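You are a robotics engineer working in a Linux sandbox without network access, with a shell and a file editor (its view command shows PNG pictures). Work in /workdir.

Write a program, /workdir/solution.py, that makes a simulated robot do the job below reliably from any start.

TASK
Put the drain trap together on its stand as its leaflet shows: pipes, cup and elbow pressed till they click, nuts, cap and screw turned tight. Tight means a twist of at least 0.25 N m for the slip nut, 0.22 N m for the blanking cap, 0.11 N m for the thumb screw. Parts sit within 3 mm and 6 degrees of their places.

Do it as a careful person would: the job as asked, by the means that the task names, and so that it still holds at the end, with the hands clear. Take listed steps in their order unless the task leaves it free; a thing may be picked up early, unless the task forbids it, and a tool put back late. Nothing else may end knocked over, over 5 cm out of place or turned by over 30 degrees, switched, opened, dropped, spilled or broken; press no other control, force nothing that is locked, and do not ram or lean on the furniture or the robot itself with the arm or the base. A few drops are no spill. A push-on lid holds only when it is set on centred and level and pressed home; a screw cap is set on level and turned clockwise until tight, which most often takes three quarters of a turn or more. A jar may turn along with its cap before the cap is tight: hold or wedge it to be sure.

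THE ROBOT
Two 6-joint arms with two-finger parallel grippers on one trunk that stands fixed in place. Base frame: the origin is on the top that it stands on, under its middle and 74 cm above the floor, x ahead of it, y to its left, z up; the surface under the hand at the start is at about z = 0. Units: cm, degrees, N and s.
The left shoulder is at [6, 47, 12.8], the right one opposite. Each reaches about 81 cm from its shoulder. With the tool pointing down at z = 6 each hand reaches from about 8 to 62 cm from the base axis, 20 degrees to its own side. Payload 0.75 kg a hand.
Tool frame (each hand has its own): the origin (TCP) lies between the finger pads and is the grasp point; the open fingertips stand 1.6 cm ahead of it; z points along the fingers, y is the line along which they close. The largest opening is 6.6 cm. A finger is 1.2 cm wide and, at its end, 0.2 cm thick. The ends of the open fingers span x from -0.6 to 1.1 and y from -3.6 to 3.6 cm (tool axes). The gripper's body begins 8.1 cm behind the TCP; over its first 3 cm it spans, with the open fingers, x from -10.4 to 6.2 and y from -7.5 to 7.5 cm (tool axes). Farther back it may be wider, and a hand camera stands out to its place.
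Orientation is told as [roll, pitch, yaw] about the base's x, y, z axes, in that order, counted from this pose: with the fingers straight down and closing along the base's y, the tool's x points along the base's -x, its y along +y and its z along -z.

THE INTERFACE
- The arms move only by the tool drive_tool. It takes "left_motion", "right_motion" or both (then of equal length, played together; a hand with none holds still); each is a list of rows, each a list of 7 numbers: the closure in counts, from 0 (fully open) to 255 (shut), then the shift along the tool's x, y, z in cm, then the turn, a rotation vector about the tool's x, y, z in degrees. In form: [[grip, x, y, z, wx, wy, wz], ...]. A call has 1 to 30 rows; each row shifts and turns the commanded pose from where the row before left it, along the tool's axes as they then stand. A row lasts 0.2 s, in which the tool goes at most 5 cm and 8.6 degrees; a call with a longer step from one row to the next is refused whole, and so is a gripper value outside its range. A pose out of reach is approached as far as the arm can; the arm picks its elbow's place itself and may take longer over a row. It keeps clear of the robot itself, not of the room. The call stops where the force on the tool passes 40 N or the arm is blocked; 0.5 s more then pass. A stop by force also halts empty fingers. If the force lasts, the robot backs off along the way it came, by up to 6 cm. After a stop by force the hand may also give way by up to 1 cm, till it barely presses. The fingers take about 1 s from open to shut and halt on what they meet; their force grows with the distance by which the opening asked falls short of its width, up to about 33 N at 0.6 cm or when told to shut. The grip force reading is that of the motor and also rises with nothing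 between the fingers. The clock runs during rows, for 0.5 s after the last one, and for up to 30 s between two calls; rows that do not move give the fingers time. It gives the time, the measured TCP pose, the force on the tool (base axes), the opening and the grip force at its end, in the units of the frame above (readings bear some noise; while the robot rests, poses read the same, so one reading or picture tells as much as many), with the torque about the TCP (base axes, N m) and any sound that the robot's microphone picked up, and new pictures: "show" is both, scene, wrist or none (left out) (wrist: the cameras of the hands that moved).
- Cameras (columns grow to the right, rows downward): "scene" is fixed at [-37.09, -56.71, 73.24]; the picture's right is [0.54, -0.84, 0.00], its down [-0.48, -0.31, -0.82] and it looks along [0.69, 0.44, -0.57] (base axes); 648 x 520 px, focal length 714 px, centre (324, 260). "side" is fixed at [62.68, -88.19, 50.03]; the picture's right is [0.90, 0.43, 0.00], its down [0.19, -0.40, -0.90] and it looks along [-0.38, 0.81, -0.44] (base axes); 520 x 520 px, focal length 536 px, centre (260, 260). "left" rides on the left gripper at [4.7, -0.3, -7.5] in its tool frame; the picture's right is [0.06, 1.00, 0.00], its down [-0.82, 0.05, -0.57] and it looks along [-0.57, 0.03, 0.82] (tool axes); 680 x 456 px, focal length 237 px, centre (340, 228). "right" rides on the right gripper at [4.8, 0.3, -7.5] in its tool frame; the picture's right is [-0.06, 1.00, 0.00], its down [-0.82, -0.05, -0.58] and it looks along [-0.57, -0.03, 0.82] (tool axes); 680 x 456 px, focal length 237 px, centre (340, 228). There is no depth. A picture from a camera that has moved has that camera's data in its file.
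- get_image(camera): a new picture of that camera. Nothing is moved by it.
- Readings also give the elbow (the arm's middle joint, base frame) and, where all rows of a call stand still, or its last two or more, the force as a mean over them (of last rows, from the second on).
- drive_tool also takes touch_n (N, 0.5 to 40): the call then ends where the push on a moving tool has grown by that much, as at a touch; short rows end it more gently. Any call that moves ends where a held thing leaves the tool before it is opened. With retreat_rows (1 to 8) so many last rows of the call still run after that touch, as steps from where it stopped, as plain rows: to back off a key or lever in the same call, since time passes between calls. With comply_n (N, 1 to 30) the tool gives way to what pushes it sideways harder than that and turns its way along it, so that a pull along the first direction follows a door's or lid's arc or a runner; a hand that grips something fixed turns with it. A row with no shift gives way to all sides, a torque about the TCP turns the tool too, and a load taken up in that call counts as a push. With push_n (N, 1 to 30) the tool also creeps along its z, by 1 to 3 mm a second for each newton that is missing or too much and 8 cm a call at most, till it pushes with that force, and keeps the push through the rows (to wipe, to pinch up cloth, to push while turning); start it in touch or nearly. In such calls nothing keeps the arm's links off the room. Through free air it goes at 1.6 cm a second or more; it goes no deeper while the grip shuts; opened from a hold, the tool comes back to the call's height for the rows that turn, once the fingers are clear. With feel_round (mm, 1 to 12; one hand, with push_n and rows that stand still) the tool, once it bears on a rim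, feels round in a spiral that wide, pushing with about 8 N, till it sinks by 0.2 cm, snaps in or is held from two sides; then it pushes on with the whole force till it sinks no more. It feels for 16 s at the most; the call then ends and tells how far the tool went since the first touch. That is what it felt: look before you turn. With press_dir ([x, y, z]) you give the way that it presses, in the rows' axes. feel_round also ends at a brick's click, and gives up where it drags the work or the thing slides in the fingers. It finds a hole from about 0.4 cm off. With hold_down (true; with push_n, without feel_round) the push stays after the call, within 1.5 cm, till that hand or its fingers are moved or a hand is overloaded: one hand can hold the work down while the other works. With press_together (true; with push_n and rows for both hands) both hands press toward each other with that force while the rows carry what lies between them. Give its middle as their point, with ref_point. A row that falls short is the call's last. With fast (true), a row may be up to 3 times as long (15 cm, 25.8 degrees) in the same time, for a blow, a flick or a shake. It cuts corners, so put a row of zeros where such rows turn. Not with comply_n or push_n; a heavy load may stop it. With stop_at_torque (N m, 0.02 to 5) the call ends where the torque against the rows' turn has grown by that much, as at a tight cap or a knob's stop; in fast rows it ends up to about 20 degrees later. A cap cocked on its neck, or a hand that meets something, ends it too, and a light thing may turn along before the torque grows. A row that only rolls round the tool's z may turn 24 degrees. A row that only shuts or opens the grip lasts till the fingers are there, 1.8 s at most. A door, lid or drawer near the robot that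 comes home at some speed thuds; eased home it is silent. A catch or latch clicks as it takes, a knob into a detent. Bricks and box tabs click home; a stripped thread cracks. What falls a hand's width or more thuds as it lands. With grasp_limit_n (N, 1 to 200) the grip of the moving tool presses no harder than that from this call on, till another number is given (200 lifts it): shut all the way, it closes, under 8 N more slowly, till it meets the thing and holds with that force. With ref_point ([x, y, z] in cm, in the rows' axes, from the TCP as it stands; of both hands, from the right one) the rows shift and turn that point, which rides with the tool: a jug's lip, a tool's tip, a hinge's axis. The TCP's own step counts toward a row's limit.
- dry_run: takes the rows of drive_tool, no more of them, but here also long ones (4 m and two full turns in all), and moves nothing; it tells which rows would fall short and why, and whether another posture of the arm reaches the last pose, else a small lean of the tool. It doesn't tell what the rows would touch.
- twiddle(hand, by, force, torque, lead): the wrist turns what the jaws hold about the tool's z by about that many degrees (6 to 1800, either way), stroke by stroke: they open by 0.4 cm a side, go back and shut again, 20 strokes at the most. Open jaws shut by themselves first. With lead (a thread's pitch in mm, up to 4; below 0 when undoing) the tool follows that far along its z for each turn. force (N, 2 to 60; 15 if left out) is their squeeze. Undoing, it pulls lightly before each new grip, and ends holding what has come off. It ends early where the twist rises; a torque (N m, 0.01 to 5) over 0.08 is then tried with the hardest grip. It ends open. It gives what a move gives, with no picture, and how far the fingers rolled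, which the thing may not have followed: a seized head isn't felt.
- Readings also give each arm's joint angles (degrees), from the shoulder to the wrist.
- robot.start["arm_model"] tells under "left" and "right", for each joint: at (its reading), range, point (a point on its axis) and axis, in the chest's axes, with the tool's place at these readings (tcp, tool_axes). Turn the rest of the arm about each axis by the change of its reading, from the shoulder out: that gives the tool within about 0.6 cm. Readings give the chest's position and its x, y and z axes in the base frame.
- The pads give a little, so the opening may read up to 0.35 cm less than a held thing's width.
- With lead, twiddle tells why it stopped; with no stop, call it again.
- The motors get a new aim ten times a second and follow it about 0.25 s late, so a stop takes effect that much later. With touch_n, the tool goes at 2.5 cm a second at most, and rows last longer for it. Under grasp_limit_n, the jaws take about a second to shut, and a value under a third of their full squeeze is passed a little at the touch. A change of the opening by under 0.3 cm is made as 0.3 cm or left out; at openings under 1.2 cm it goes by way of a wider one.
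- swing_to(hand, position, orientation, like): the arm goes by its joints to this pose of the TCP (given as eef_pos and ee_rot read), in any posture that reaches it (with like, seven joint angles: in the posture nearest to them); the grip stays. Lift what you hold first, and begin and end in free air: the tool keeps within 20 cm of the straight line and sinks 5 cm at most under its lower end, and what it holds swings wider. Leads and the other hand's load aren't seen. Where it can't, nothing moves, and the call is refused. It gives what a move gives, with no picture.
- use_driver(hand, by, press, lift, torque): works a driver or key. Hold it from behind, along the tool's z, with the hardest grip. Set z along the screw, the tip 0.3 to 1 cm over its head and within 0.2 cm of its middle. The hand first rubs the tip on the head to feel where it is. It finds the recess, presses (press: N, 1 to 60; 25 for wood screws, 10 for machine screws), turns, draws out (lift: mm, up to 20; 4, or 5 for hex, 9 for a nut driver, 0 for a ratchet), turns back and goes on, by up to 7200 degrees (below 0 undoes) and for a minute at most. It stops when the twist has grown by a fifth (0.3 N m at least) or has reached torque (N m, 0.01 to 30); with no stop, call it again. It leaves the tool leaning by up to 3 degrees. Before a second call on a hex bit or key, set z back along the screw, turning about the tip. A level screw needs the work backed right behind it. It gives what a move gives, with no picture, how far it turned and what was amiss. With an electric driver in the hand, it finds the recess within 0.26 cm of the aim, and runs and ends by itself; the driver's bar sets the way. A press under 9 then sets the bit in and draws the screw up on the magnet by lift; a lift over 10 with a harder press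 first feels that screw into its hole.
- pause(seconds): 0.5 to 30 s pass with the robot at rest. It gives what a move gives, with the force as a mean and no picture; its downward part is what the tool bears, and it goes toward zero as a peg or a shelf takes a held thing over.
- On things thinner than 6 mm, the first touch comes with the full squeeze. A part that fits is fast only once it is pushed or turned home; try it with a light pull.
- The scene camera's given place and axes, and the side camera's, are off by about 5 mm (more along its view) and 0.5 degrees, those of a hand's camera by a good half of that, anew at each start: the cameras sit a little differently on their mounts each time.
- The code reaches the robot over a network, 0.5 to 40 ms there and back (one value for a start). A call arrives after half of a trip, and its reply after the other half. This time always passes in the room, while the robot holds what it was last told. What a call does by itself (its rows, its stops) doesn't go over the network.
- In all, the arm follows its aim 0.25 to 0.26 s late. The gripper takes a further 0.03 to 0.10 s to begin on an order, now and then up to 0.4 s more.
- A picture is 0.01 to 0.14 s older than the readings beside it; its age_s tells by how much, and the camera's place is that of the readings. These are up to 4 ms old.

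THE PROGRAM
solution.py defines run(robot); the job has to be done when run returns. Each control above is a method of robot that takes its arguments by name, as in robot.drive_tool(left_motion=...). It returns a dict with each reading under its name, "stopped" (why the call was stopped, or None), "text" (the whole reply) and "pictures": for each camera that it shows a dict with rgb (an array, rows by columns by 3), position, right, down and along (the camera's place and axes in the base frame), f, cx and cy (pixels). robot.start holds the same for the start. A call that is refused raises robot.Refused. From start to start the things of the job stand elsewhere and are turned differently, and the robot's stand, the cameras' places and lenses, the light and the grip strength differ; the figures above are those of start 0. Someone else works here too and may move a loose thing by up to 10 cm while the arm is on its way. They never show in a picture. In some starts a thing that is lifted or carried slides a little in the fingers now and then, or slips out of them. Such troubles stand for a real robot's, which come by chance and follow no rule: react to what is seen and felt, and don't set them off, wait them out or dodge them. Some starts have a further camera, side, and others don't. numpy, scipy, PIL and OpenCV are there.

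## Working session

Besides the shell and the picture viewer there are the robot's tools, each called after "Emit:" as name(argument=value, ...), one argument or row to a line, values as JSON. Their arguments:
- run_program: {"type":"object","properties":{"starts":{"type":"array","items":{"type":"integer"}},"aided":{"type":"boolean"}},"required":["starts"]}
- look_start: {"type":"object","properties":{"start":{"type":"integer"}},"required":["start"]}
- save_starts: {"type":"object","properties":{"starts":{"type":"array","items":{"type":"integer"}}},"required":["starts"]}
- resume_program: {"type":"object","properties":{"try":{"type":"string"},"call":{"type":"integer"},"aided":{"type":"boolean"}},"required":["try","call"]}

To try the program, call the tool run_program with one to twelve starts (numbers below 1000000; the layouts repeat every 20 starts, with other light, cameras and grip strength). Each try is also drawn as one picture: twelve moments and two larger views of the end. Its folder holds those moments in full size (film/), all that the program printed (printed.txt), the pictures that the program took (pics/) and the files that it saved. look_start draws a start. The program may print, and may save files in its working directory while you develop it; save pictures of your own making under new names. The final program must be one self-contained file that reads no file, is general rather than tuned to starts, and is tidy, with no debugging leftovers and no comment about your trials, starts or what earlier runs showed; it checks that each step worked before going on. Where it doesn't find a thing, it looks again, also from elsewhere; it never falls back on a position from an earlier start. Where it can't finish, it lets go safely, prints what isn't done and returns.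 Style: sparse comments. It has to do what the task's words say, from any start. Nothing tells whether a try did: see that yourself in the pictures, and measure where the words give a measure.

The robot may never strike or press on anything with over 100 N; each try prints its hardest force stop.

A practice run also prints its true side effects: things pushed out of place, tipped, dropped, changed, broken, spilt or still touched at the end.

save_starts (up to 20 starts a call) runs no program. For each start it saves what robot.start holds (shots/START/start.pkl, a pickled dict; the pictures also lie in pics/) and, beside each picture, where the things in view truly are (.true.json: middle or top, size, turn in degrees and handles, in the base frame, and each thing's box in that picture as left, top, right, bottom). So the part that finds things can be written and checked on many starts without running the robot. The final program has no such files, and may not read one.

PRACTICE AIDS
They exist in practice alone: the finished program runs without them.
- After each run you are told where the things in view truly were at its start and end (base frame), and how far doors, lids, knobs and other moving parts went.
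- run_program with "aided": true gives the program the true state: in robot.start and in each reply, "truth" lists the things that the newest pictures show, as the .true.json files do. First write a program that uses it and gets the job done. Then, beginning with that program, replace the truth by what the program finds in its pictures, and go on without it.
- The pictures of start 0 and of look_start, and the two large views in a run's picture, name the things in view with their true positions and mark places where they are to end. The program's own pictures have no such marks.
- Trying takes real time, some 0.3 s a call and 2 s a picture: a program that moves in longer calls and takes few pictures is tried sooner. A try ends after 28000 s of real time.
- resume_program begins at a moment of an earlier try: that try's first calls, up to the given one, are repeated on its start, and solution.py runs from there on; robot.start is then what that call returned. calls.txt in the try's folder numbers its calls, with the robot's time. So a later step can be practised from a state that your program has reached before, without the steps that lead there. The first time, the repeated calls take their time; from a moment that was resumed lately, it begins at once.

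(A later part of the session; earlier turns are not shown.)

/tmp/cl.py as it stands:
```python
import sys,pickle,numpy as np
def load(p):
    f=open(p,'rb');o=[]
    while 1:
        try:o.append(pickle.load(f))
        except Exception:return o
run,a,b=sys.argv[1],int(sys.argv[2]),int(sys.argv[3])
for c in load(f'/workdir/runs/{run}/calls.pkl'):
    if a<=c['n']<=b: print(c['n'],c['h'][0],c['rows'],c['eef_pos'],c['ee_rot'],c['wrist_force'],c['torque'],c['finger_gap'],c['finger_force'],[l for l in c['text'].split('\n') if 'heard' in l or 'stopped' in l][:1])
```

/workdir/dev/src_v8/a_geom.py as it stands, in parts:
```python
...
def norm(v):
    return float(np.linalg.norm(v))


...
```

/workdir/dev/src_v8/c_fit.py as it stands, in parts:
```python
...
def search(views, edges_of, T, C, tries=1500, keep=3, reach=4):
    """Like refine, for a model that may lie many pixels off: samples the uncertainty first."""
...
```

```bash
cd /workdir/runs; for s in 2 10 41 44 46 48 49 51 52 58 59; do echo "== $s"; grep -B3 -A2 "snug" 042_start$s/log.txt | grep -v drive_tool | tail -5 | grep -v spy| cut -c1-150; done; tail -12 042_start59/printed.txt; python3 /tmp/cl.py 042_start59 1060 1082
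```

```text
== 2
#1370 piece 4.68 0.02 [-1.5 -0.6  0.2] -0.23 1
#1371 TRUE !stroke thumb screw [-0.1  0.8 20.4] tilt 0 yaw 20.00 believed [ 0.15  0.94 20.37] tilt 0
#1378 snug [0.1  0.18 0.17 0.19 0.18 0.2  0.23]
#1385 TRUE tight thumb screw [-0.1  0.8 20.4] tilt 0 yaw 18.00 believed [ 0.09  0.98 20.59] tilt 3
== 10
#1169 piece 87.21 -0.05 [ 4.5 -5.6  7. ] -0.17 3
#1170 TRUE !stroke thumb screw [-0.1  1.2 20.4] tilt 0 yaw 172.00 believed [ 0.05  1.03 20.3 ] tilt 0
#1178 snug [0.06 0.15 0.15 0.13 0.19 0.19 0.19 0.2 ]
#1185 TRUE tight thumb screw [-0.1  1.2 20.4] tilt 0 yaw 166.00 believed [-0.1   1.05 20.72] tilt 3
== 41
#1053 piece 69.72 0.01 [1.8 3.8 3.3] -0.14 1
#1054 TRUE !stroke thumb screw [-0.4  0.7 20.4] tilt 1 yaw 79.00 believed [-0.07  0.97 20.36] tilt 0
#1068 snug [0.11 0.08 0.1  0.08 0.1  0.07 0.09 0.14 0.1  0.16 0.16 0.12 0.16 0.15]
#1075 TRUE tight thumb screw [-0.2  0.8 20.4] tilt 0 yaw 68.00 believed [-0.06  0.99 20.53] tilt 2
== 44
#1175 piece 86.88 -0.02 [3.2 5.4 4.1] -0.12 1
#1176 TRUE !stroke thumb screw [-0.9  0.5 20.4] tilt 2 yaw -113.00 believed [-0.24  1.03 20.33] tilt 1
#1188 snug [0.09 0.14 0.11 0.16 0.16 0.13 0.2  0.14 0.21 0.19 0.19 0.23]
#1195 TRUE tight thumb screw [-0.6  0.6 20.4] tilt 0 yaw -124.00 believed [ 0.02  0.84 20.87] tilt 3
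== 46
#1311 piece 70.60 -0.06 [ 1.  -1.3  2. ] -0.15 1
#1312 TRUE !stroke thumb screw [-0.1  1.1 20.4] tilt 1 yaw 142.00 believed [ 0.05  0.78 20.29] tilt 0
#1319 snug [0.13 0.17 0.16 0.2  0.15 0.16 0.24]
#1326 TRUE tight thumb screw [-0.3  1.3 20.4] tilt 0 yaw 136.00 believed [-0.06  1.04 20.79] tilt 1
== 48
--
#1154 piece 70.78 0.01 [-3.7 -5.3 -0.3] -0.15 0
#1155 TRUE !stroke thumb screw [-0.5  0.8 20.3] tilt 0 yaw -23.00 believed [ 0.11  1.01 20.36] tilt 1
#1169 snug [0.12 0.13 0.15 0.07 0.13 0.17 0.19 0.18 0.17 0.14 0.13 0.12 0.16 0.16]
== 49
#1093 piece 69.83 0.05 [0.3 1.  2.3] -0.13 1
#1094 TRUE !stroke thumb screw [-0.2  0.7 20.4] tilt 0 yaw 19.00 believed [-0.09  0.91 20.4 ] tilt 1
#1103 snug [0.14 0.14 0.12 0.14 0.15 0.17 0.18 0.23 0.22]
#1110 TRUE tight thumb screw [-0.2  0.7 20.4] tilt 0 yaw 9.00 believed [ 0.02  1.   20.7 ] tilt 0
== 51
#1636 piece 74.61 -0.04 [0.1 0.8 2.3] -0.15 2
#1637 TRUE !stroke thumb screw [-0.4  1.  20.4] tilt 1 yaw 35.00 believed [ 0.01  1.21 20.31] tilt 0
#1647 snug [0.12 0.14 0.15 0.19 0.17 0.16 0.15 0.2  0.22 0.23]
#1654 TRUE tight thumb screw [-0.3  1.  20.4] tilt 0 yaw 25.00 believed [ 0.05  1.02 20.62] tilt 2
== 52
#1040 piece 65.09 0.01 [4.  6.5 7.5] -0.14 1
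#1041 TRUE !stroke thumb screw [-0.3  0.9 20.4] tilt 1 yaw -90.00 believed [-0.02  0.99 20.36] tilt 0
#1055 snug [0.05 0.1  0.1  0.13 0.14 0.13 0.09 0.14 0.19 0.16 0.16 0.21 0.16 0.19]
#1062 TRUE tight thumb screw [-0.2  0.9 20.4] tilt 0 yaw -103.00 believed [-0.02  0.98 20.48] tilt 0
== 58
#1413 piece 67.40 -0.04 [ 2.2 -3.7  2.3] -0.11 1
#1414 TRUE !stroke thumb screw [-0.6  1.9 20.4] tilt 2 yaw -129.00 believed [-0.15  1.1  20.31] tilt 1
#1428 snug [0.08 0.08 0.1  0.08 0.12 0.1  0.14 0.16 0.12 0.12 0.16 0.2  0.19 0.18]
#1435 TRUE tight thumb screw [-0.2  1.6 20.4] tilt 0 yaw -138.00 believed [-0.07  0.99 20.34] tilt 1
== 59
#1064 piece 77.26 -0.02 [ 3.3 -2.3  4.8] -0.11 1
#1065 TRUE !stroke thumb screw [-0.5  1.2 20.4] tilt 1 yaw 173.00 believed [-0.01  1.   20.33] tilt 1
#1079 snug [0.12 0.17 0.13 0.15 0.15 0.19 0.13 0.14 0.13 0.11 0.11 0.12 0.07 0.07]
#1086 TRUE tight thumb screw [-0.4  1.  20.4] tilt 0 yaw 168.00 believed [-0.11  1.03 20.7 ] tilt 4
Trouble: the slip nut does not lie as it did.
1060 l 3 [31.9, 5.75, 23.21] [-0.3, 0.0, 74.7] [7.5, -11.5, 5.4] [0.14, 0.1, -0.02] 2.75 0.0 []
1061 l 2 [31.93, 5.7, 23.17] [-0.4, 0.1, 74.7] [2.1, -3.2, 1.9] [0.13, 0.08, -0.01] 2.75 0.0 []
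1062 l 2 [31.86, 5.72, 23.22] [-0.3, 0.1, 74.6] [-6.3, 6.8, -3.1] [-0.22, -0.08, 0.04] 1.65 29.3 []
1063 l 2 [31.85, 5.69, 23.15] [-0.3, 0.1, 74.6] [4.2, -7.1, 10.7] [0.04, -0.05, 0.0] 1.65 29.3 []
1064 l 24 [31.8, 5.78, 23.13] [0.1, -0.2, -2.7] [3.3, -2.3, 4.8] [0.05, 0.14, -0.11] 1.63 29.1 ['stopped in row 8 (left hand): the torque grew by the amount asked; the commanded pose is now the measured one']
1066 l 3 [31.81, 5.78, 23.13] [0.0, -0.2, -2.7] [3.4, -5.3, 5.1] [0.19, 0.18, 0.12] 1.65 29.4 []
1067 l 3 [31.82, 5.76, 23.13] [0.0, -0.3, -4.0] [3.1, -6.3, 3.9] [0.23, 0.11, 0.17] 1.63 29.6 []
1068 l 3 [31.81, 5.78, 23.14] [0.0, -0.3, -5.4] [3.0, -4.6, 7.0] [0.1, 0.05, 0.13] 1.63 28.9 []
1069 l 3 [31.8, 5.79, 23.15] [0.1, -0.3, -7.1] [-3.0, 6.2, -0.4] [-0.29, -0.09, 0.15] 1.63 28.3 []
1070 l 3 [31.81, 5.77, 23.14] [0.1, -0.3, -8.6] [3.5, -5.1, 3.5] [0.19, 0.09, 0.15] 1.63 29.2 []
1071 l 3 [31.82, 5.78, 23.13] [0.1, -0.4, -9.9] [3.0, -5.2, 4.8] [0.21, 0.17, 0.19] 1.65 29.3 []
1072 l 3 [31.84, 5.77, 23.13] [0.1, -0.4, -11.7] [4.7, -7.1, 6.9] [0.2, 0.16, 0.13] 1.65 29.0 []
1073 l 3 [31.83, 5.78, 23.13] [0.1, -0.4, -12.9] [-1.6, 2.4, 0.3] [-0.19, -0.05, 0.14] 1.65 28.7 []
1074 l 3 [31.84, 5.78, 23.12] [0.0, -0.3, -14.8] [4.0, -7.3, 7.5] [0.28, 0.04, 0.13] 1.65 29.0 []
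1075 l 3 [31.83, 5.78, 23.13] [0.0, -0.3, -16.0] [-2.3, 2.4, 0.2] [-0.2, -0.04, 0.11] 1.65 28.8 []
1076 l 3 [31.82, 5.79, 23.13] [0.1, -0.3, -17.4] [-1.7, 2.5, -0.4] [-0.2, -0.02, 0.11] 1.65 29.3 []
1077 l 3 [31.82, 5.78, 23.13] [0.1, -0.3, -19.3] [-0.4, 0.3, 0.2] [0.11, 0.09, 0.12] 1.63 28.6 []
1078 l 3 [31.83, 5.78, 23.1] [0.1, -0.4, -20.8] [6.6, -9.4, 10.9] [0.21, 0.17, 0.07] 1.65 29.5 []
1079 l 3 [31.76, 5.83, 23.15] [0.2, -0.2, -22.3] [0.9, -1.3, 1.3] [0.14, 0.19, 0.07] 1.65 29.0 []
1080 l 3 [31.77, 5.83, 23.17] [0.2, -0.3, -22.1] [0.9, 0.7, -7.0] [-0.06, 0.0, -0.18] 1.65 29.4 []
1081 l 2 [31.8, 5.87, 23.22] [0.2, -0.4, -21.6] [1.3, -1.2, -3.6] [-0.04, 0.03, -0.02] 2.75 0.1 []
1082 l 2 [31.8, 5.86, 23.26] [0.2, -0.4, -21.6] [-0.3, -1.9, -2.2] [-0.04, 0.09, -0.02] 2.75 0.1 []
```

```bash
cd /workdir/runs; cat 042_start*/log.txt | grep " spy " | awk '{print}' | python3 -c "
import sys,re
for l in sys.stdin:
    m=re.search(r'spy \w+ (.*?) sure.*score ([\d.]+) n(\d+) (\S+) \[(.*?)\] (\S+)',l)
    if m:
        o=list(map(float,m.group(5).split()))
        if o[2]<-0.33 and float(m.group(2))>0.3 and float(m.group(4))>-4: print(l.strip()[:130])
"; echo; grep "found waste cup\|confirm" 042_start51/log.txt | tail -14 | cut -c1-150; echo; grep -B9 "TROUBLE" 042_start48/log.txt | grep -v drive_tool | cut -c1-170
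```

```text
#1255 spy left thumb screw sure 0.58 score 0.55 n51 5.62 [ 0.03 -0.06 -0.36] 2.42
#156 spy right long pipe sure 0.59 score 0.48 n165 6.44 [-0.01  0.05 -0.34] 2.60
#1086 spy left waste gasket sure 0.60 score 0.75 n57 3.70 [ 0.08 -0.35 -1.07] 1.22
#1101 spy left waste gasket sure 0.55 score 0.71 n44 1.34 [ 0.27 -0.01 -1.05] 1.09
#1118 spy left waste gasket sure 0.63 score 0.68 n85 4.37 [ 0.06  0.18 -1.15] 0.26
#1153 spy right thumb screw sure 0.58 score 0.60 n48 -0.90 [ 0.04  0.08 -0.37] 1.99
#245 spy left long pipe sure 0.54 score 0.53 n163 3.30 [ 0.01  0.16 -0.46] 2.92

#1163 TRUE found waste cup 0 waste cup unknown [16.5 22.9  3. ] 
#1228 TRUE found waste cup 4 waste cup [16.5 22.9  3. ] tilt 0 yaw 95.00 believed [ 28.38 -27.66  14.01] tilt 102
#1232 confirm -3.92 0.98
#1302 TRUE found waste cup 0 waste cup unknown [16.5 22.9  3. ] 
#1356 TRUE found waste cup 0 waste cup unknown [16.5 22.9  3. ] 
#1425 TRUE found waste cup 0 waste cup unknown [16.5 22.9  3. ] 
#1449 confirm 25.79 25.48
#1451 confirm 26.65 26.00
#1469 confirm 25.89 24.71
#1471 confirm 24.01 23.55
#1508 confirm 10.01 10.21
#1510 confirm 11.12 11.33
#1683 confirm 20.87 20.79
#1685 confirm 20.84 20.84

#962 down 0.40 [0.04 0.08 1.  ] [ 9.26 12.83  7.5 ]
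#965 down 0.97 [-0.01 -0.06  1.03] [ 8.23 13.43  5.58]
#966 down 0.40 [-0.   -0.06  1.01] [ 8.6  11.98  7.57]
#970 down 0.97 [-0.05 -0.06  1.08] [ 8.41 13.2   6.28]
#971 down 0.40 [-0.07 -0.02  1.05] [ 8.24 12.57  8.11]
#975 down 0.93 [0.05 0.05 0.95] [ 8.73 13.26  5.7 ]
#976 down 0.40 [0.07 0.04 0.9 ] [ 9.   13.19  6.92]
#979 down 1.01 [ 0.01 -0.11  1.1 ] [ 8.67 12.75  5.54]
#980 down 0.40 [-0.14 -0.01  0.93] [ 7.58 11.61  6.46]
#980 TRUE TROUBLE the waste flange does not find its way in waste flange [-0.5  0.7 20.8] tilt 2 yaw 87.00 believed [-0.06  1.   20.78] tilt 0
--
#1025 watch left thumb screw sure 0.46 score 0.37 n93 [-0.07 -0.06 -0.02] [-0.4  0.3  0.1]
#1027 watch left thumb screw sure 0.46 score 0.45 n104 [-0.03 -0.05 -0.1 ] [-0.  -0.   0.1]
#1030 grab 0.13 1.04 1.20 F 33.5 32.8
#1033 hold left thumb screw sure 0.47 score 0.61 n96 [ 0.19 -0.   -0.06] [ 0.1 -0.7 -0. ] wide 0.62
#1034 options inf 3.29 inf
#1034 exchange 5.93 20
#1037 hold left thumb screw sure 0.69 score 0.63 n96 [ 0.04  0.01 -0.08] [-0.7 -0.1  0.2] wide 0.60
#1041 watch right thumb screw sure 0.64 score 0.66 n55 [ 0.15 -0.68 -0.13] [4.  1.7 4.9]
#1043 watch right thumb screw sure 0.64 score 0.53 n67 [ 0.05 -0.06 -0.07] [0.7 0.3 0.1]
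#1043 TRUE TROUBLE out of reach thumb screw [10.4 15.4  9.1] tilt 88 yaw -157.00 believed [10.66 16.18  9.2 ] tilt 88
```

```bash
cd /workdir/runs; grep -A45 "TRUE held waste flange" 042_start48/log.txt | grep -v drive_tool | cut -c1-150 | head -24; echo ...; grep -A14 "TROUBLE the waste flange does not" 042_start48/log.txt | grep -v drive_tool | cut -c1-150;  echo; grep "found waste cup" 042_start51/log.txt | head -8 | cut -c1-150; for s in 2 46 58; do echo == $s; grep -B3 "TROUBLE" 042_start$s/log.txt | grep -v "^--" | cut -c1-190; done
```

```text
#933 TRUE held waste flange [15.3 -7.6  6.1] tilt 0 yaw 148.00 believed [15.38 -7.5   6.18] tilt 3
#936 hold right waste flange sure 0.61 score 0.56 n176 [-0.04 -0.03  0.05] [-0.7  0.4  0. ] wide 0.56
#936 host waste cup sure 0.61 score 0.51 n120 [-0.03 -0.03  0.03]
#938 hold right waste flange sure 0.63 score 0.56 n175 [0.01 0.01 0.  ] [ 0.  -0.3  0. ] wide 0.59
#941 hold right waste flange sure 0.60 score 0.55 n175 [0.   0.01 0.01] [ 0.  -0.5  0. ] wide 0.60
#946 hold right waste flange sure 0.61 score 0.55 n176 [0.   0.01 0.01] [ 0.  -0.3 -0. ] wide 0.60
#950 down 1.43 [ 0.02 -0.04  1.72] [ 7.47 10.97  5.35]
#951 down 0.91 [ 0.05 -0.04  0.99] [ 7.53 12.78  5.4 ]
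#952 down 0.40 [ 0.03 -0.07  0.97] [ 8.03 13.22  8.06]
#956 down 0.95 [-0.02  0.03  1.02] [ 8.59 12.89  5.53]
#957 down 0.40 [ 0.03 -0.02  0.92] [4.69 7.93 4.52]
#961 down 0.95 [0.04 0.05 1.03] [ 8.7  12.88  5.43]
#962 down 0.40 [0.04 0.08 1.  ] [ 9.26 12.83  7.5 ]
#965 down 0.97 [-0.01 -0.06  1.03] [ 8.23 13.43  5.58]
#966 down 0.40 [-0.   -0.06  1.01] [ 8.6  11.98  7.57]
#970 down 0.97 [-0.05 -0.06  1.08] [ 8.41 13.2   6.28]
#971 down 0.40 [-0.07 -0.02  1.05] [ 8.24 12.57  8.11]
#975 down 0.93 [0.05 0.05 0.95] [ 8.73 13.26  5.7 ]
#976 down 0.40 [0.07 0.04 0.9 ] [ 9.   13.19  6.92]
#979 down 1.01 [ 0.01 -0.11  1.1 ] [ 8.67 12.75  5.54]
#980 down 0.40 [-0.14 -0.01  0.93] [ 7.58 11.61  6.46]
#980 TRUE TROUBLE the waste flange does not find its way in waste flange [-0.5  0.7 20.8] tilt 2 yaw 87.00 believed [-0.06  1.   20.78] tilt 0
#984 options 0.87 4.87 4.22
#984 TRUE held waste flange [-0.5  0.7 24.3] tilt 2 yaw 88.00 believed [-0.04  0.97 24.37] tilt 1
...
#980 TRUE TROUBLE the waste flange does not find its way in waste flange [-0.5  0.7 20.8] tilt 2 yaw 87.00 believed [-0.06  1.   20.78] tilt 0
#984 options 0.87 4.87 4.22
#984 TRUE held waste flange [-0.5  0.7 24.3] tilt 2 yaw 88.00 believed [-0.04  0.97 24.37] tilt 1
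#989 hold right waste flange sure 0.59 score 0.61 n173 [-0.13  0.02  0.11] [ 1.3 -2.1  0. ] wide 0.61
#989 host waste cup sure 0.59 score 0.60 n124 [-0.06 -0.01  0.02]
#991 hold right waste flange sure 0.53 score 0.60 n173 [-0.01  0.    0.01] [ 0.1 -0.2  0. ] wide 0.61
#996 hold right waste flange sure 0.53 score 0.59 n173 [-0.01  0.    0.01] [ 0.  -0.1  0. ] wide 0.61
#998 hold right waste flange sure 0.53 score 0.60 n173 [-0.01  0.    0.01] [ 0.1 -0.1  0. ] wide 0.62
#1002 down 1.51 [-0.01  0.06  1.55] [ 8.27 13.07  5.84]
#1003 down 0.96 [-0.1   0.04  1.01] [ 7.82 13.32  5.58]
#1004 down 0.40 [-0.04 -0.03  0.8 ] [ 8.06 12.8   6.64]
#1005 TRUE !down waste flange [-0.6  0.8 20.8] tilt 2 yaw -3.00 believed [-0.1   1.02 20.65] tilt 1
#1009 spy right waste flange sure 0.58 score 0.65 n148 8.24 [-0.02 -0.02 -0.19] 1.57
#1009 TRUE put waste flange [-0.4  0.8 19.8] tilt 0 yaw -3.00 believed [-0.02  1.05 19.66] tilt 2
#1009 TRUE step waste flange [-0.4  0.8 19.8] tilt 0 yaw -3.00 believed [-0.02  1.05 19.66] tilt 2

#63 TRUE found waste cup 77 waste cup [16.5 22.9  3. ] tilt 0 yaw 95.00 believed [16.55 23.    3.05] tilt 0
#904 TRUE found waste cup 2 waste cup [16.5 22.9  3. ] tilt 0 yaw 95.00 believed [27.74 36.42 12.32] tilt 103
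#973 TRUE found waste cup 0 waste cup unknown [16.5 22.9  3. ] 
#1031 TRUE found waste cup 3 waste cup [16.5 22.9  3. ] tilt 0 yaw 95.00 believed [26.5   6.83  8.22] tilt 34
#1093 TRUE found waste cup 4 waste cup [16.5 22.9  3. ] tilt 0 yaw 95.00 believed [25.69  3.67  7.29] tilt 104
#1163 TRUE found waste cup 0 waste cup unknown [16.5 22.9  3. ] 
#1228 TRUE found waste cup 4 waste cup [16.5 22.9  3. ] tilt 0 yaw 95.00 believed [ 28.38 -27.66  14.01] tilt 102
#1302 TRUE found waste cup 0 waste cup unknown [16.5 22.9  3. ] 
== 2
== step done short pipe at t 446 cpu 72
#250 watch right blanking cap sure 0.80 score 0.25 n104 [0.06 0.08 0.01] [ 1.3  0.4 -0.4]
#250 confirm -1.97 -1.85
#250 TRUE TROUBLE the blanking cap does not lie as it did blanking cap unknown [19.7  2.2  1.4] 
#946 watch left waste cup sure 0.55 score 0.12 n262 [-0.84  0.37 -0.03] [-2.4 -2.5  6.4]
#950 watch right waste cup sure 0.62 score 0.28 n173 [-0.5   1.38  0.12] [-0.5  0.8  0.6]
#950 confirm 13.72 31.28
#950 TRUE TROUBLE the waste cup does not lie as it did waste cup [-14.8   6.3   2.7] tilt 90 yaw 173.00 believed [-14.66   6.39   2.76] tilt 91
#1193 hold left thumb screw sure 0.67 score 0.52 n93 [-0.03  0.    0.15] [ 0.2  0.7 -0.1] wide 0.56
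#1196 watch right thumb screw sure 0.65 score 0.58 n57 [ 0.6  -0.45  0.07] [4.8 2.6 2.3]
#1198 watch right thumb screw sure 0.62 score 0.60 n69 [-0.05  0.19  0.03] [2.  1.1 1.3]
#1198 TRUE TROUBLE out of reach thumb screw [10.  13.1  9.6] tilt 86 yaw -139.00 believed [ 9.84 13.17  9.48] tilt 87
#1333 piece 5.03 0.25 [ 5.3 10.3  8.4] -0.17 1
#1334 TRUE !stroke thumb screw [-0.2  0.7 20.4] tilt 1 yaw 17.00 believed [ 0.08  1.05 20.6 ] tilt 0
   #1342 t2146 drive_tool : stopped in row 3 (right hand): the held thing left the tool
#1342 TRUE TROUBLE the thumb screw has slipped out of the fingers thumb screw [-0.6  0.5 20.4] tilt 3 yaw 18.00 believed [ 0.06  1.1  20.44] tilt 0
== 46
#116 hold left branch washer sure 0.58 score 0.43 n86 [ 0.05 -0.    0.03] [ 0. -0. -0.] wide 0.62
#116 slid [ 0.14  0.   -0.33] [  0.6 -13.3   0.1]
#116 set 0.30 0.28 13.29
#116 TRUE TROUBLE the branch washer does not go in branch washer [0.  8.2 9.8] tilt 10 yaw -100.00 believed [0.03 8.26 9.88] tilt 13
#147 flipped 0.57 0.45
#149 watch right long pipe sure 0.65 score 0.56 n146 [-0.11 -0.01 -0.05] [ 0.7 -0.2  0.2]
#151 watch right long pipe sure 0.65 score 0.55 n164 [ 0.02  0.03 -0.1 ] [0.2 0.2 0.1]
#155 TRUE TROUBLE the hand is held off the long pipe long pipe [ 9.9 -2.  10.2] tilt 154 yaw 70.00 believed [ 9.95 -1.98 10.55] tilt 154
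== step done slip nut at t 1319 cpu 85
#906 watch left waste cup sure 0.00 score 0.78 n224 [ 1.22 -0.49  0.11] [ 0.1 -0.8  0. ]
#906 confirm 39.54 39.37
#906 TRUE TROUBLE the waste cup does not lie as it did waste cup [11.7 43.6  2.1] tilt 180 yaw -170.00 believed [12.94 43.11  2.32] tilt 179
== 58
#159 TRUE held long pipe [ 6.  -9.4  8.3] tilt 64 yaw -32.00 believed [ 5.99 -9.64  8.19] tilt 62
#163 hold left long pipe sure 0.57 score 0.52 n190 [0.   0.03 0.05] [-0.3  0.5 -0. ] wide 0.52
#163 flipped 0.52 0.62
#163 TRUE TROUBLE the long pipe has slid in the fingers long pipe [ 4.1  2.2 16.6] tilt 2 yaw 116.00 believed [ 4.11  2.3  16.33] tilt 178
== step done long pipe at t 445 cpu 68
#248 watch right short pipe sure 0.00 score 0.32 n142 [-0.19  0.35  0.14] [-2.3 -8.3  0. ]
#248 confirm 0.77 -2.86
#248 TRUE TROUBLE the short pipe does not lie as it did short pipe unknown [23.4 -3.6  1.5] 
#1268 down 0.98 [ 0.03 -0.07  1.46] [ 8.7  -8.32 18.17]
   #1269 t1921 drive_tool : heard: snap
#1269 down 0.35 [0.03 0.04 1.2 ] [ 8.45 -6.91 18.63]
#1269 TRUE TROUBLE the thumb screw does not find its way in thumb screw [ 0.4  1.7 20.5] tilt 25 yaw -120.00 believed [-0.07  1.06 21.55] tilt 2
```

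```bash
cd /workdir/runs; awk '/^#1[3-9][0-9] |^#2[0-4][0-9] /' 042_start58/log.txt | grep "flipped\|TRUE\|options" | cut -c1-150; echo; awk '/^ *#12[2-9][0-9] /' 042_start58/log.txt | cut -c1-150 | grep -v "down" | head -30;  awk '/^ *#12[2-9][0-9] /' 042_start58/log.txt | grep "down" | head -6; echo; awk '/^ *#1[0-3][0-9] /' 042_start46/log.txt | cut -c1-150 | head -24
```

```text
#130 flipped 0.57 0.30
#130 options inf 4.43 inf
#133 flipped 0.54 0.38
#144 flipped 0.69 0.42
#145 options inf 2.24 inf
#148 flipped 0.67 0.38
#158 flipped 0.46 0.51
#159 options 0.27 4.32 inf
#159 TRUE held long pipe [ 6.  -9.4  8.3] tilt 64 yaw -32.00 believed [ 5.99 -9.64  8.19] tilt 62
#163 flipped 0.52 0.62
#163 TRUE TROUBLE the long pipe has slid in the fingers long pipe [ 4.1  2.2 16.6] tilt 2 yaw 116.00 believed [ 4.11  2.3  16.33] tilt 178
#166 options inf 4.49 inf
#169 flipped 0.52 0.49
#181 flipped 0.31 0.59
#182 options inf 2.70 inf
#184 flipped 0.54 0.23
#194 flipped 0.47 0.45
#195 options 0.83 4.32 inf
#195 TRUE held long pipe [  9.1 -12.6   9.1] tilt 75 yaw 5.00 believed [  9.27 -12.82   9.26] tilt 76
#199 flipped 0.47 0.42
#221 TRUE !down long pipe [ 0.1  1.3 13.2] tilt 4 yaw -61.00 believed [ 0.2   1.36 12.85] tilt 4
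#225 TRUE put long pipe [ 0.   1.  13.1] tilt 0 yaw -61.00 believed [ 0.03  1.11 12.82] tilt 4
#242 TRUE !home long pipe [ 0.   1.1 13. ] tilt 0 yaw -60.00 believed [ 0.03  1.11 13.05] tilt 0
#245 TRUE step long pipe [ 0.   1.1 13. ] tilt 0 yaw -60.00 believed [ 0.    1.07 13.05] tilt 0
#248 TRUE TROUBLE the short pipe does not lie as it did short pipe unknown [23.4 -3.6  1.5] 

   #1222 t1861 drive_tool : heard: snap
   #1225 t1864 drive_tool : heard: pop
   #1250 t1897 drive_tool : heard: snap
   #1252 t1899 drive_tool : heard: pop
   #1261 t1910 drive_tool : heard: snap
   #1265 t1916 drive_tool : heard: pop
   #1269 t1921 drive_tool : heard: snap
#1269 TRUE TROUBLE the thumb screw does not find its way in thumb screw [ 0.4  1.7 20.5] tilt 25 yaw -120.00 believed [-0.07  1.06 21.55] tilt 2
   #1273 t1926 drive_tool : heard: pop
#1273 options inf inf 3.81
#1275 hold left thumb screw sure 0.47 score 0.52 n35 [-0.7   0.   -0.25] [0.4 2.2 0.1] wide 0.50
#1277 hold left thumb screw sure 0.49 score 0.46 n33 [ 0.01  0.   -0.04] [0.5 0.6 0.2] wide 0.81
#1277 slid [-0.68 -0.01 -0.16] [  0.5 -18.    0.4]
#1279 hold left thumb screw sure 0.43 score 0.58 n55 [ 0.14 -0.   -0.14] [-0.1 -0.3 -0.1] wide 0.63
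#1283 watch left thumb screw sure 0.46 score 0.68 n62 [-0.06 -0.62  0.16] [ 2.1 -1.2  0.6]
#1286 watch left thumb screw sure 0.82 score 0.48 n95 [-0.15  0.35 -0.05] [-1.7  0.4  0.4]
#1286 confirm 8.39 8.06
#1288 watch left thumb screw sure 0.81 score 0.48 n132 [ 0.    0.04 -0.02] [-0.3  0.1 -0.8]
#1288 confirm 10.18 9.91
#1290 grab 0.11 1.65 1.74 F 33.0 0.0
#1292 hold left thumb screw sure 0.85 score 0.60 n120 [0.01 0.   0.03] [ 0.  -0.7 -0.2] wide 0.60
#1292 options inf 5.47 inf
#1292 exchange 7.90 17
#1294 hold left thumb screw sure 0.61 score 0.59 n120 [-0.01  0.01  0.01] [ 0.  -0.2 -0.1] wide 0.59
#1298 watch right thumb screw sure 0.44 score 0.51 n98 [ 0.04 -0.15  0.23] [-0.9  0.1  0.7]
#1221 down 1.34 [0.01 0.06 1.74] [-4.88  7.2   3.35]
#1222 down 0.85 [0.14 0.05 1.45] [ 9.86 -7.19 22.5 ]
#1228 down 1.38 [-0.04  0.02  1.57] [ 6.77 -5.65 13.29]
#1229 down 0.87 [-0.02  0.02  1.56] [-7.89 10.1   1.45]
#1235 down 1.37 [-0.01  0.07  1.59] [-4.74  6.39 -2.47]
#1236 down 0.86 [-0.06  0.01  1.52] [-8.63 11.24 -1.07]

#102 hold left branch washer sure 0.62 score 0.51 n86 [-0.03 -0.01  0.1 ] [-0.  0.  0.] wide 0.51
#104 hold left branch washer sure 0.60 score 0.50 n86 [ 0.   -0.    0.01] [-0. -0.  0.] wide 0.51
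#109 hold left branch washer sure 0.65 score 0.51 n86 [-0.  0.  0.] [ 0. -0. -0.] wide 0.53
#113 hold left branch washer sure 0.60 score 0.53 n86 [0. 0. 0.] [ 0. -0.  0.] wide 0.54
#114 down 0.49 [-0.07 -0.01  0.21] [ 1.36 -1.21  3.26]
#115 down -0.10 [ 0.02 -0.11 -0.14] [-0.9  -0.39  6.62]
#116 hold left branch washer sure 0.58 score 0.43 n86 [ 0.05 -0.    0.03] [ 0. -0. -0.] wide 0.62
#116 slid [ 0.14  0.   -0.33] [  0.6 -13.3   0.1]
#116 set 0.30 0.28 13.29
#116 TRUE TROUBLE the branch washer does not go in branch washer [0.  8.2 9.8] tilt 10 yaw -100.00 believed [0.03 8.26 9.88] tilt 13
#120 options 1.34 4.54 3.72
#120 TRUE held branch washer [ 0.   8.2 12.4] tilt 10 yaw -99.00 believed [-0.01  8.34 12.48] tilt 13
#123 hold left branch washer sure 0.57 score 0.61 n96 [-0.    0.    0.02] [ 0.  -0.1  0. ] wide 0.63
#125 hold left branch washer sure 0.56 score 0.66 n96 [-0. -0. -0.] [ 0. -0.  0.] wide 0.65
#127 hold left branch washer sure 0.62 score 0.66 n96 [ 0. -0. -0.] [-0. -0. -0.] wide 0.65
#129 down 0.44 [0.06 0.12 0.08] [-1.32  2.    0.7 ]
#130 down -0.10 [0.07 0.09 0.03] [0.14 1.41 8.04]
#131 hold left branch washer sure 0.58 score 0.63 n96 [-0.  0. -0.] [ 0. -0.  0.] wide 0.62
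#131 set 0.13 0.05 0.17
#132 TRUE !down branch washer [0.1 8.5 9.7] tilt 4 yaw -144.00 believed [0.04 8.62 9.71] tilt 0
#136 spy left branch washer sure 0.63 score 0.71 n76 9.98 [ 0.02  0.01 -0.1 ] 0.18
#136 TRUE put branch washer [0.  8.5 9.6] tilt 0 yaw -144.00 believed [0.02 8.6  9.58] tilt 0
#136 TRUE step branch washer [0.  8.5 9.6] tilt 0 yaw -144.00 believed [0.02 8.6  9.58] tilt 0
#139 watch left long pipe sure 0.67 score 0.60 n224 [ 0.05 -0.04  0.04] [-0.   0.3 -0.2]
```

```bash
cd /workdir/runs; cat 04[0-2]_start*/log.txt | grep "TRUE found" | python3 -c "
import sys,re,numpy as np
from collections import defaultdict
d=defaultdict(list)
for l in sys.stdin:
    m=re.search(r'found (.*?) (-?\d+) .*?\[(.*?)\].*believed \[(.*?)\]',l)
    if m:
        a,b=[np.array(list(map(float,m.group(k).split()))) for k in(3,4)]
        d[m.group(1)].append((int(m.group(2)),np.linalg.norm(a-b)<1))
for k,v in d.items(): print(k,len(v),'true lowest',sorted(m for m,o in v if o)[:8],'other',sorted(m for m,o in v if not o)[:14])
"
```

```text
branch washer 12 true lowest [11, 12, 12, 13, 14, 14, 14, 14] other []
long pipe 12 true lowest [28, 48, 53, 53, 54, 55, 55, 56] other []
short pipe 13 true lowest [9, 35, 36, 38, 40, 41, 43, 44] other [8]
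blanking cap 15 true lowest [11, 12, 17, 17, 18, 18, 19, 22] other [23]
pipe seal 30 true lowest [4, 7, 10, 13, 14, 15, 16, 17] other []
slip nut 30 true lowest [48, 50, 51, 51, 51, 53, 53, 53] other []
waste cup 19 true lowest [55, 62, 64, 66, 67, 67, 68, 70] other [2, 3, 4, 4]
outlet elbow 15 true lowest [36, 39, 41, 42, 44, 44, 44, 44] other []
waste gasket 15 true lowest [20, 21, 22, 23, 24, 24, 24, 24] other []
waste flange 28 true lowest [44, 44, 45, 45, 45, 45, 46, 46] other [59]
thumb screw 29 true lowest [5, 8, 8, 11, 12, 12, 12, 13] other [17]
strainer dome 29 true lowest [23, 29, 31, 32, 33, 34, 34, 34] other []
```

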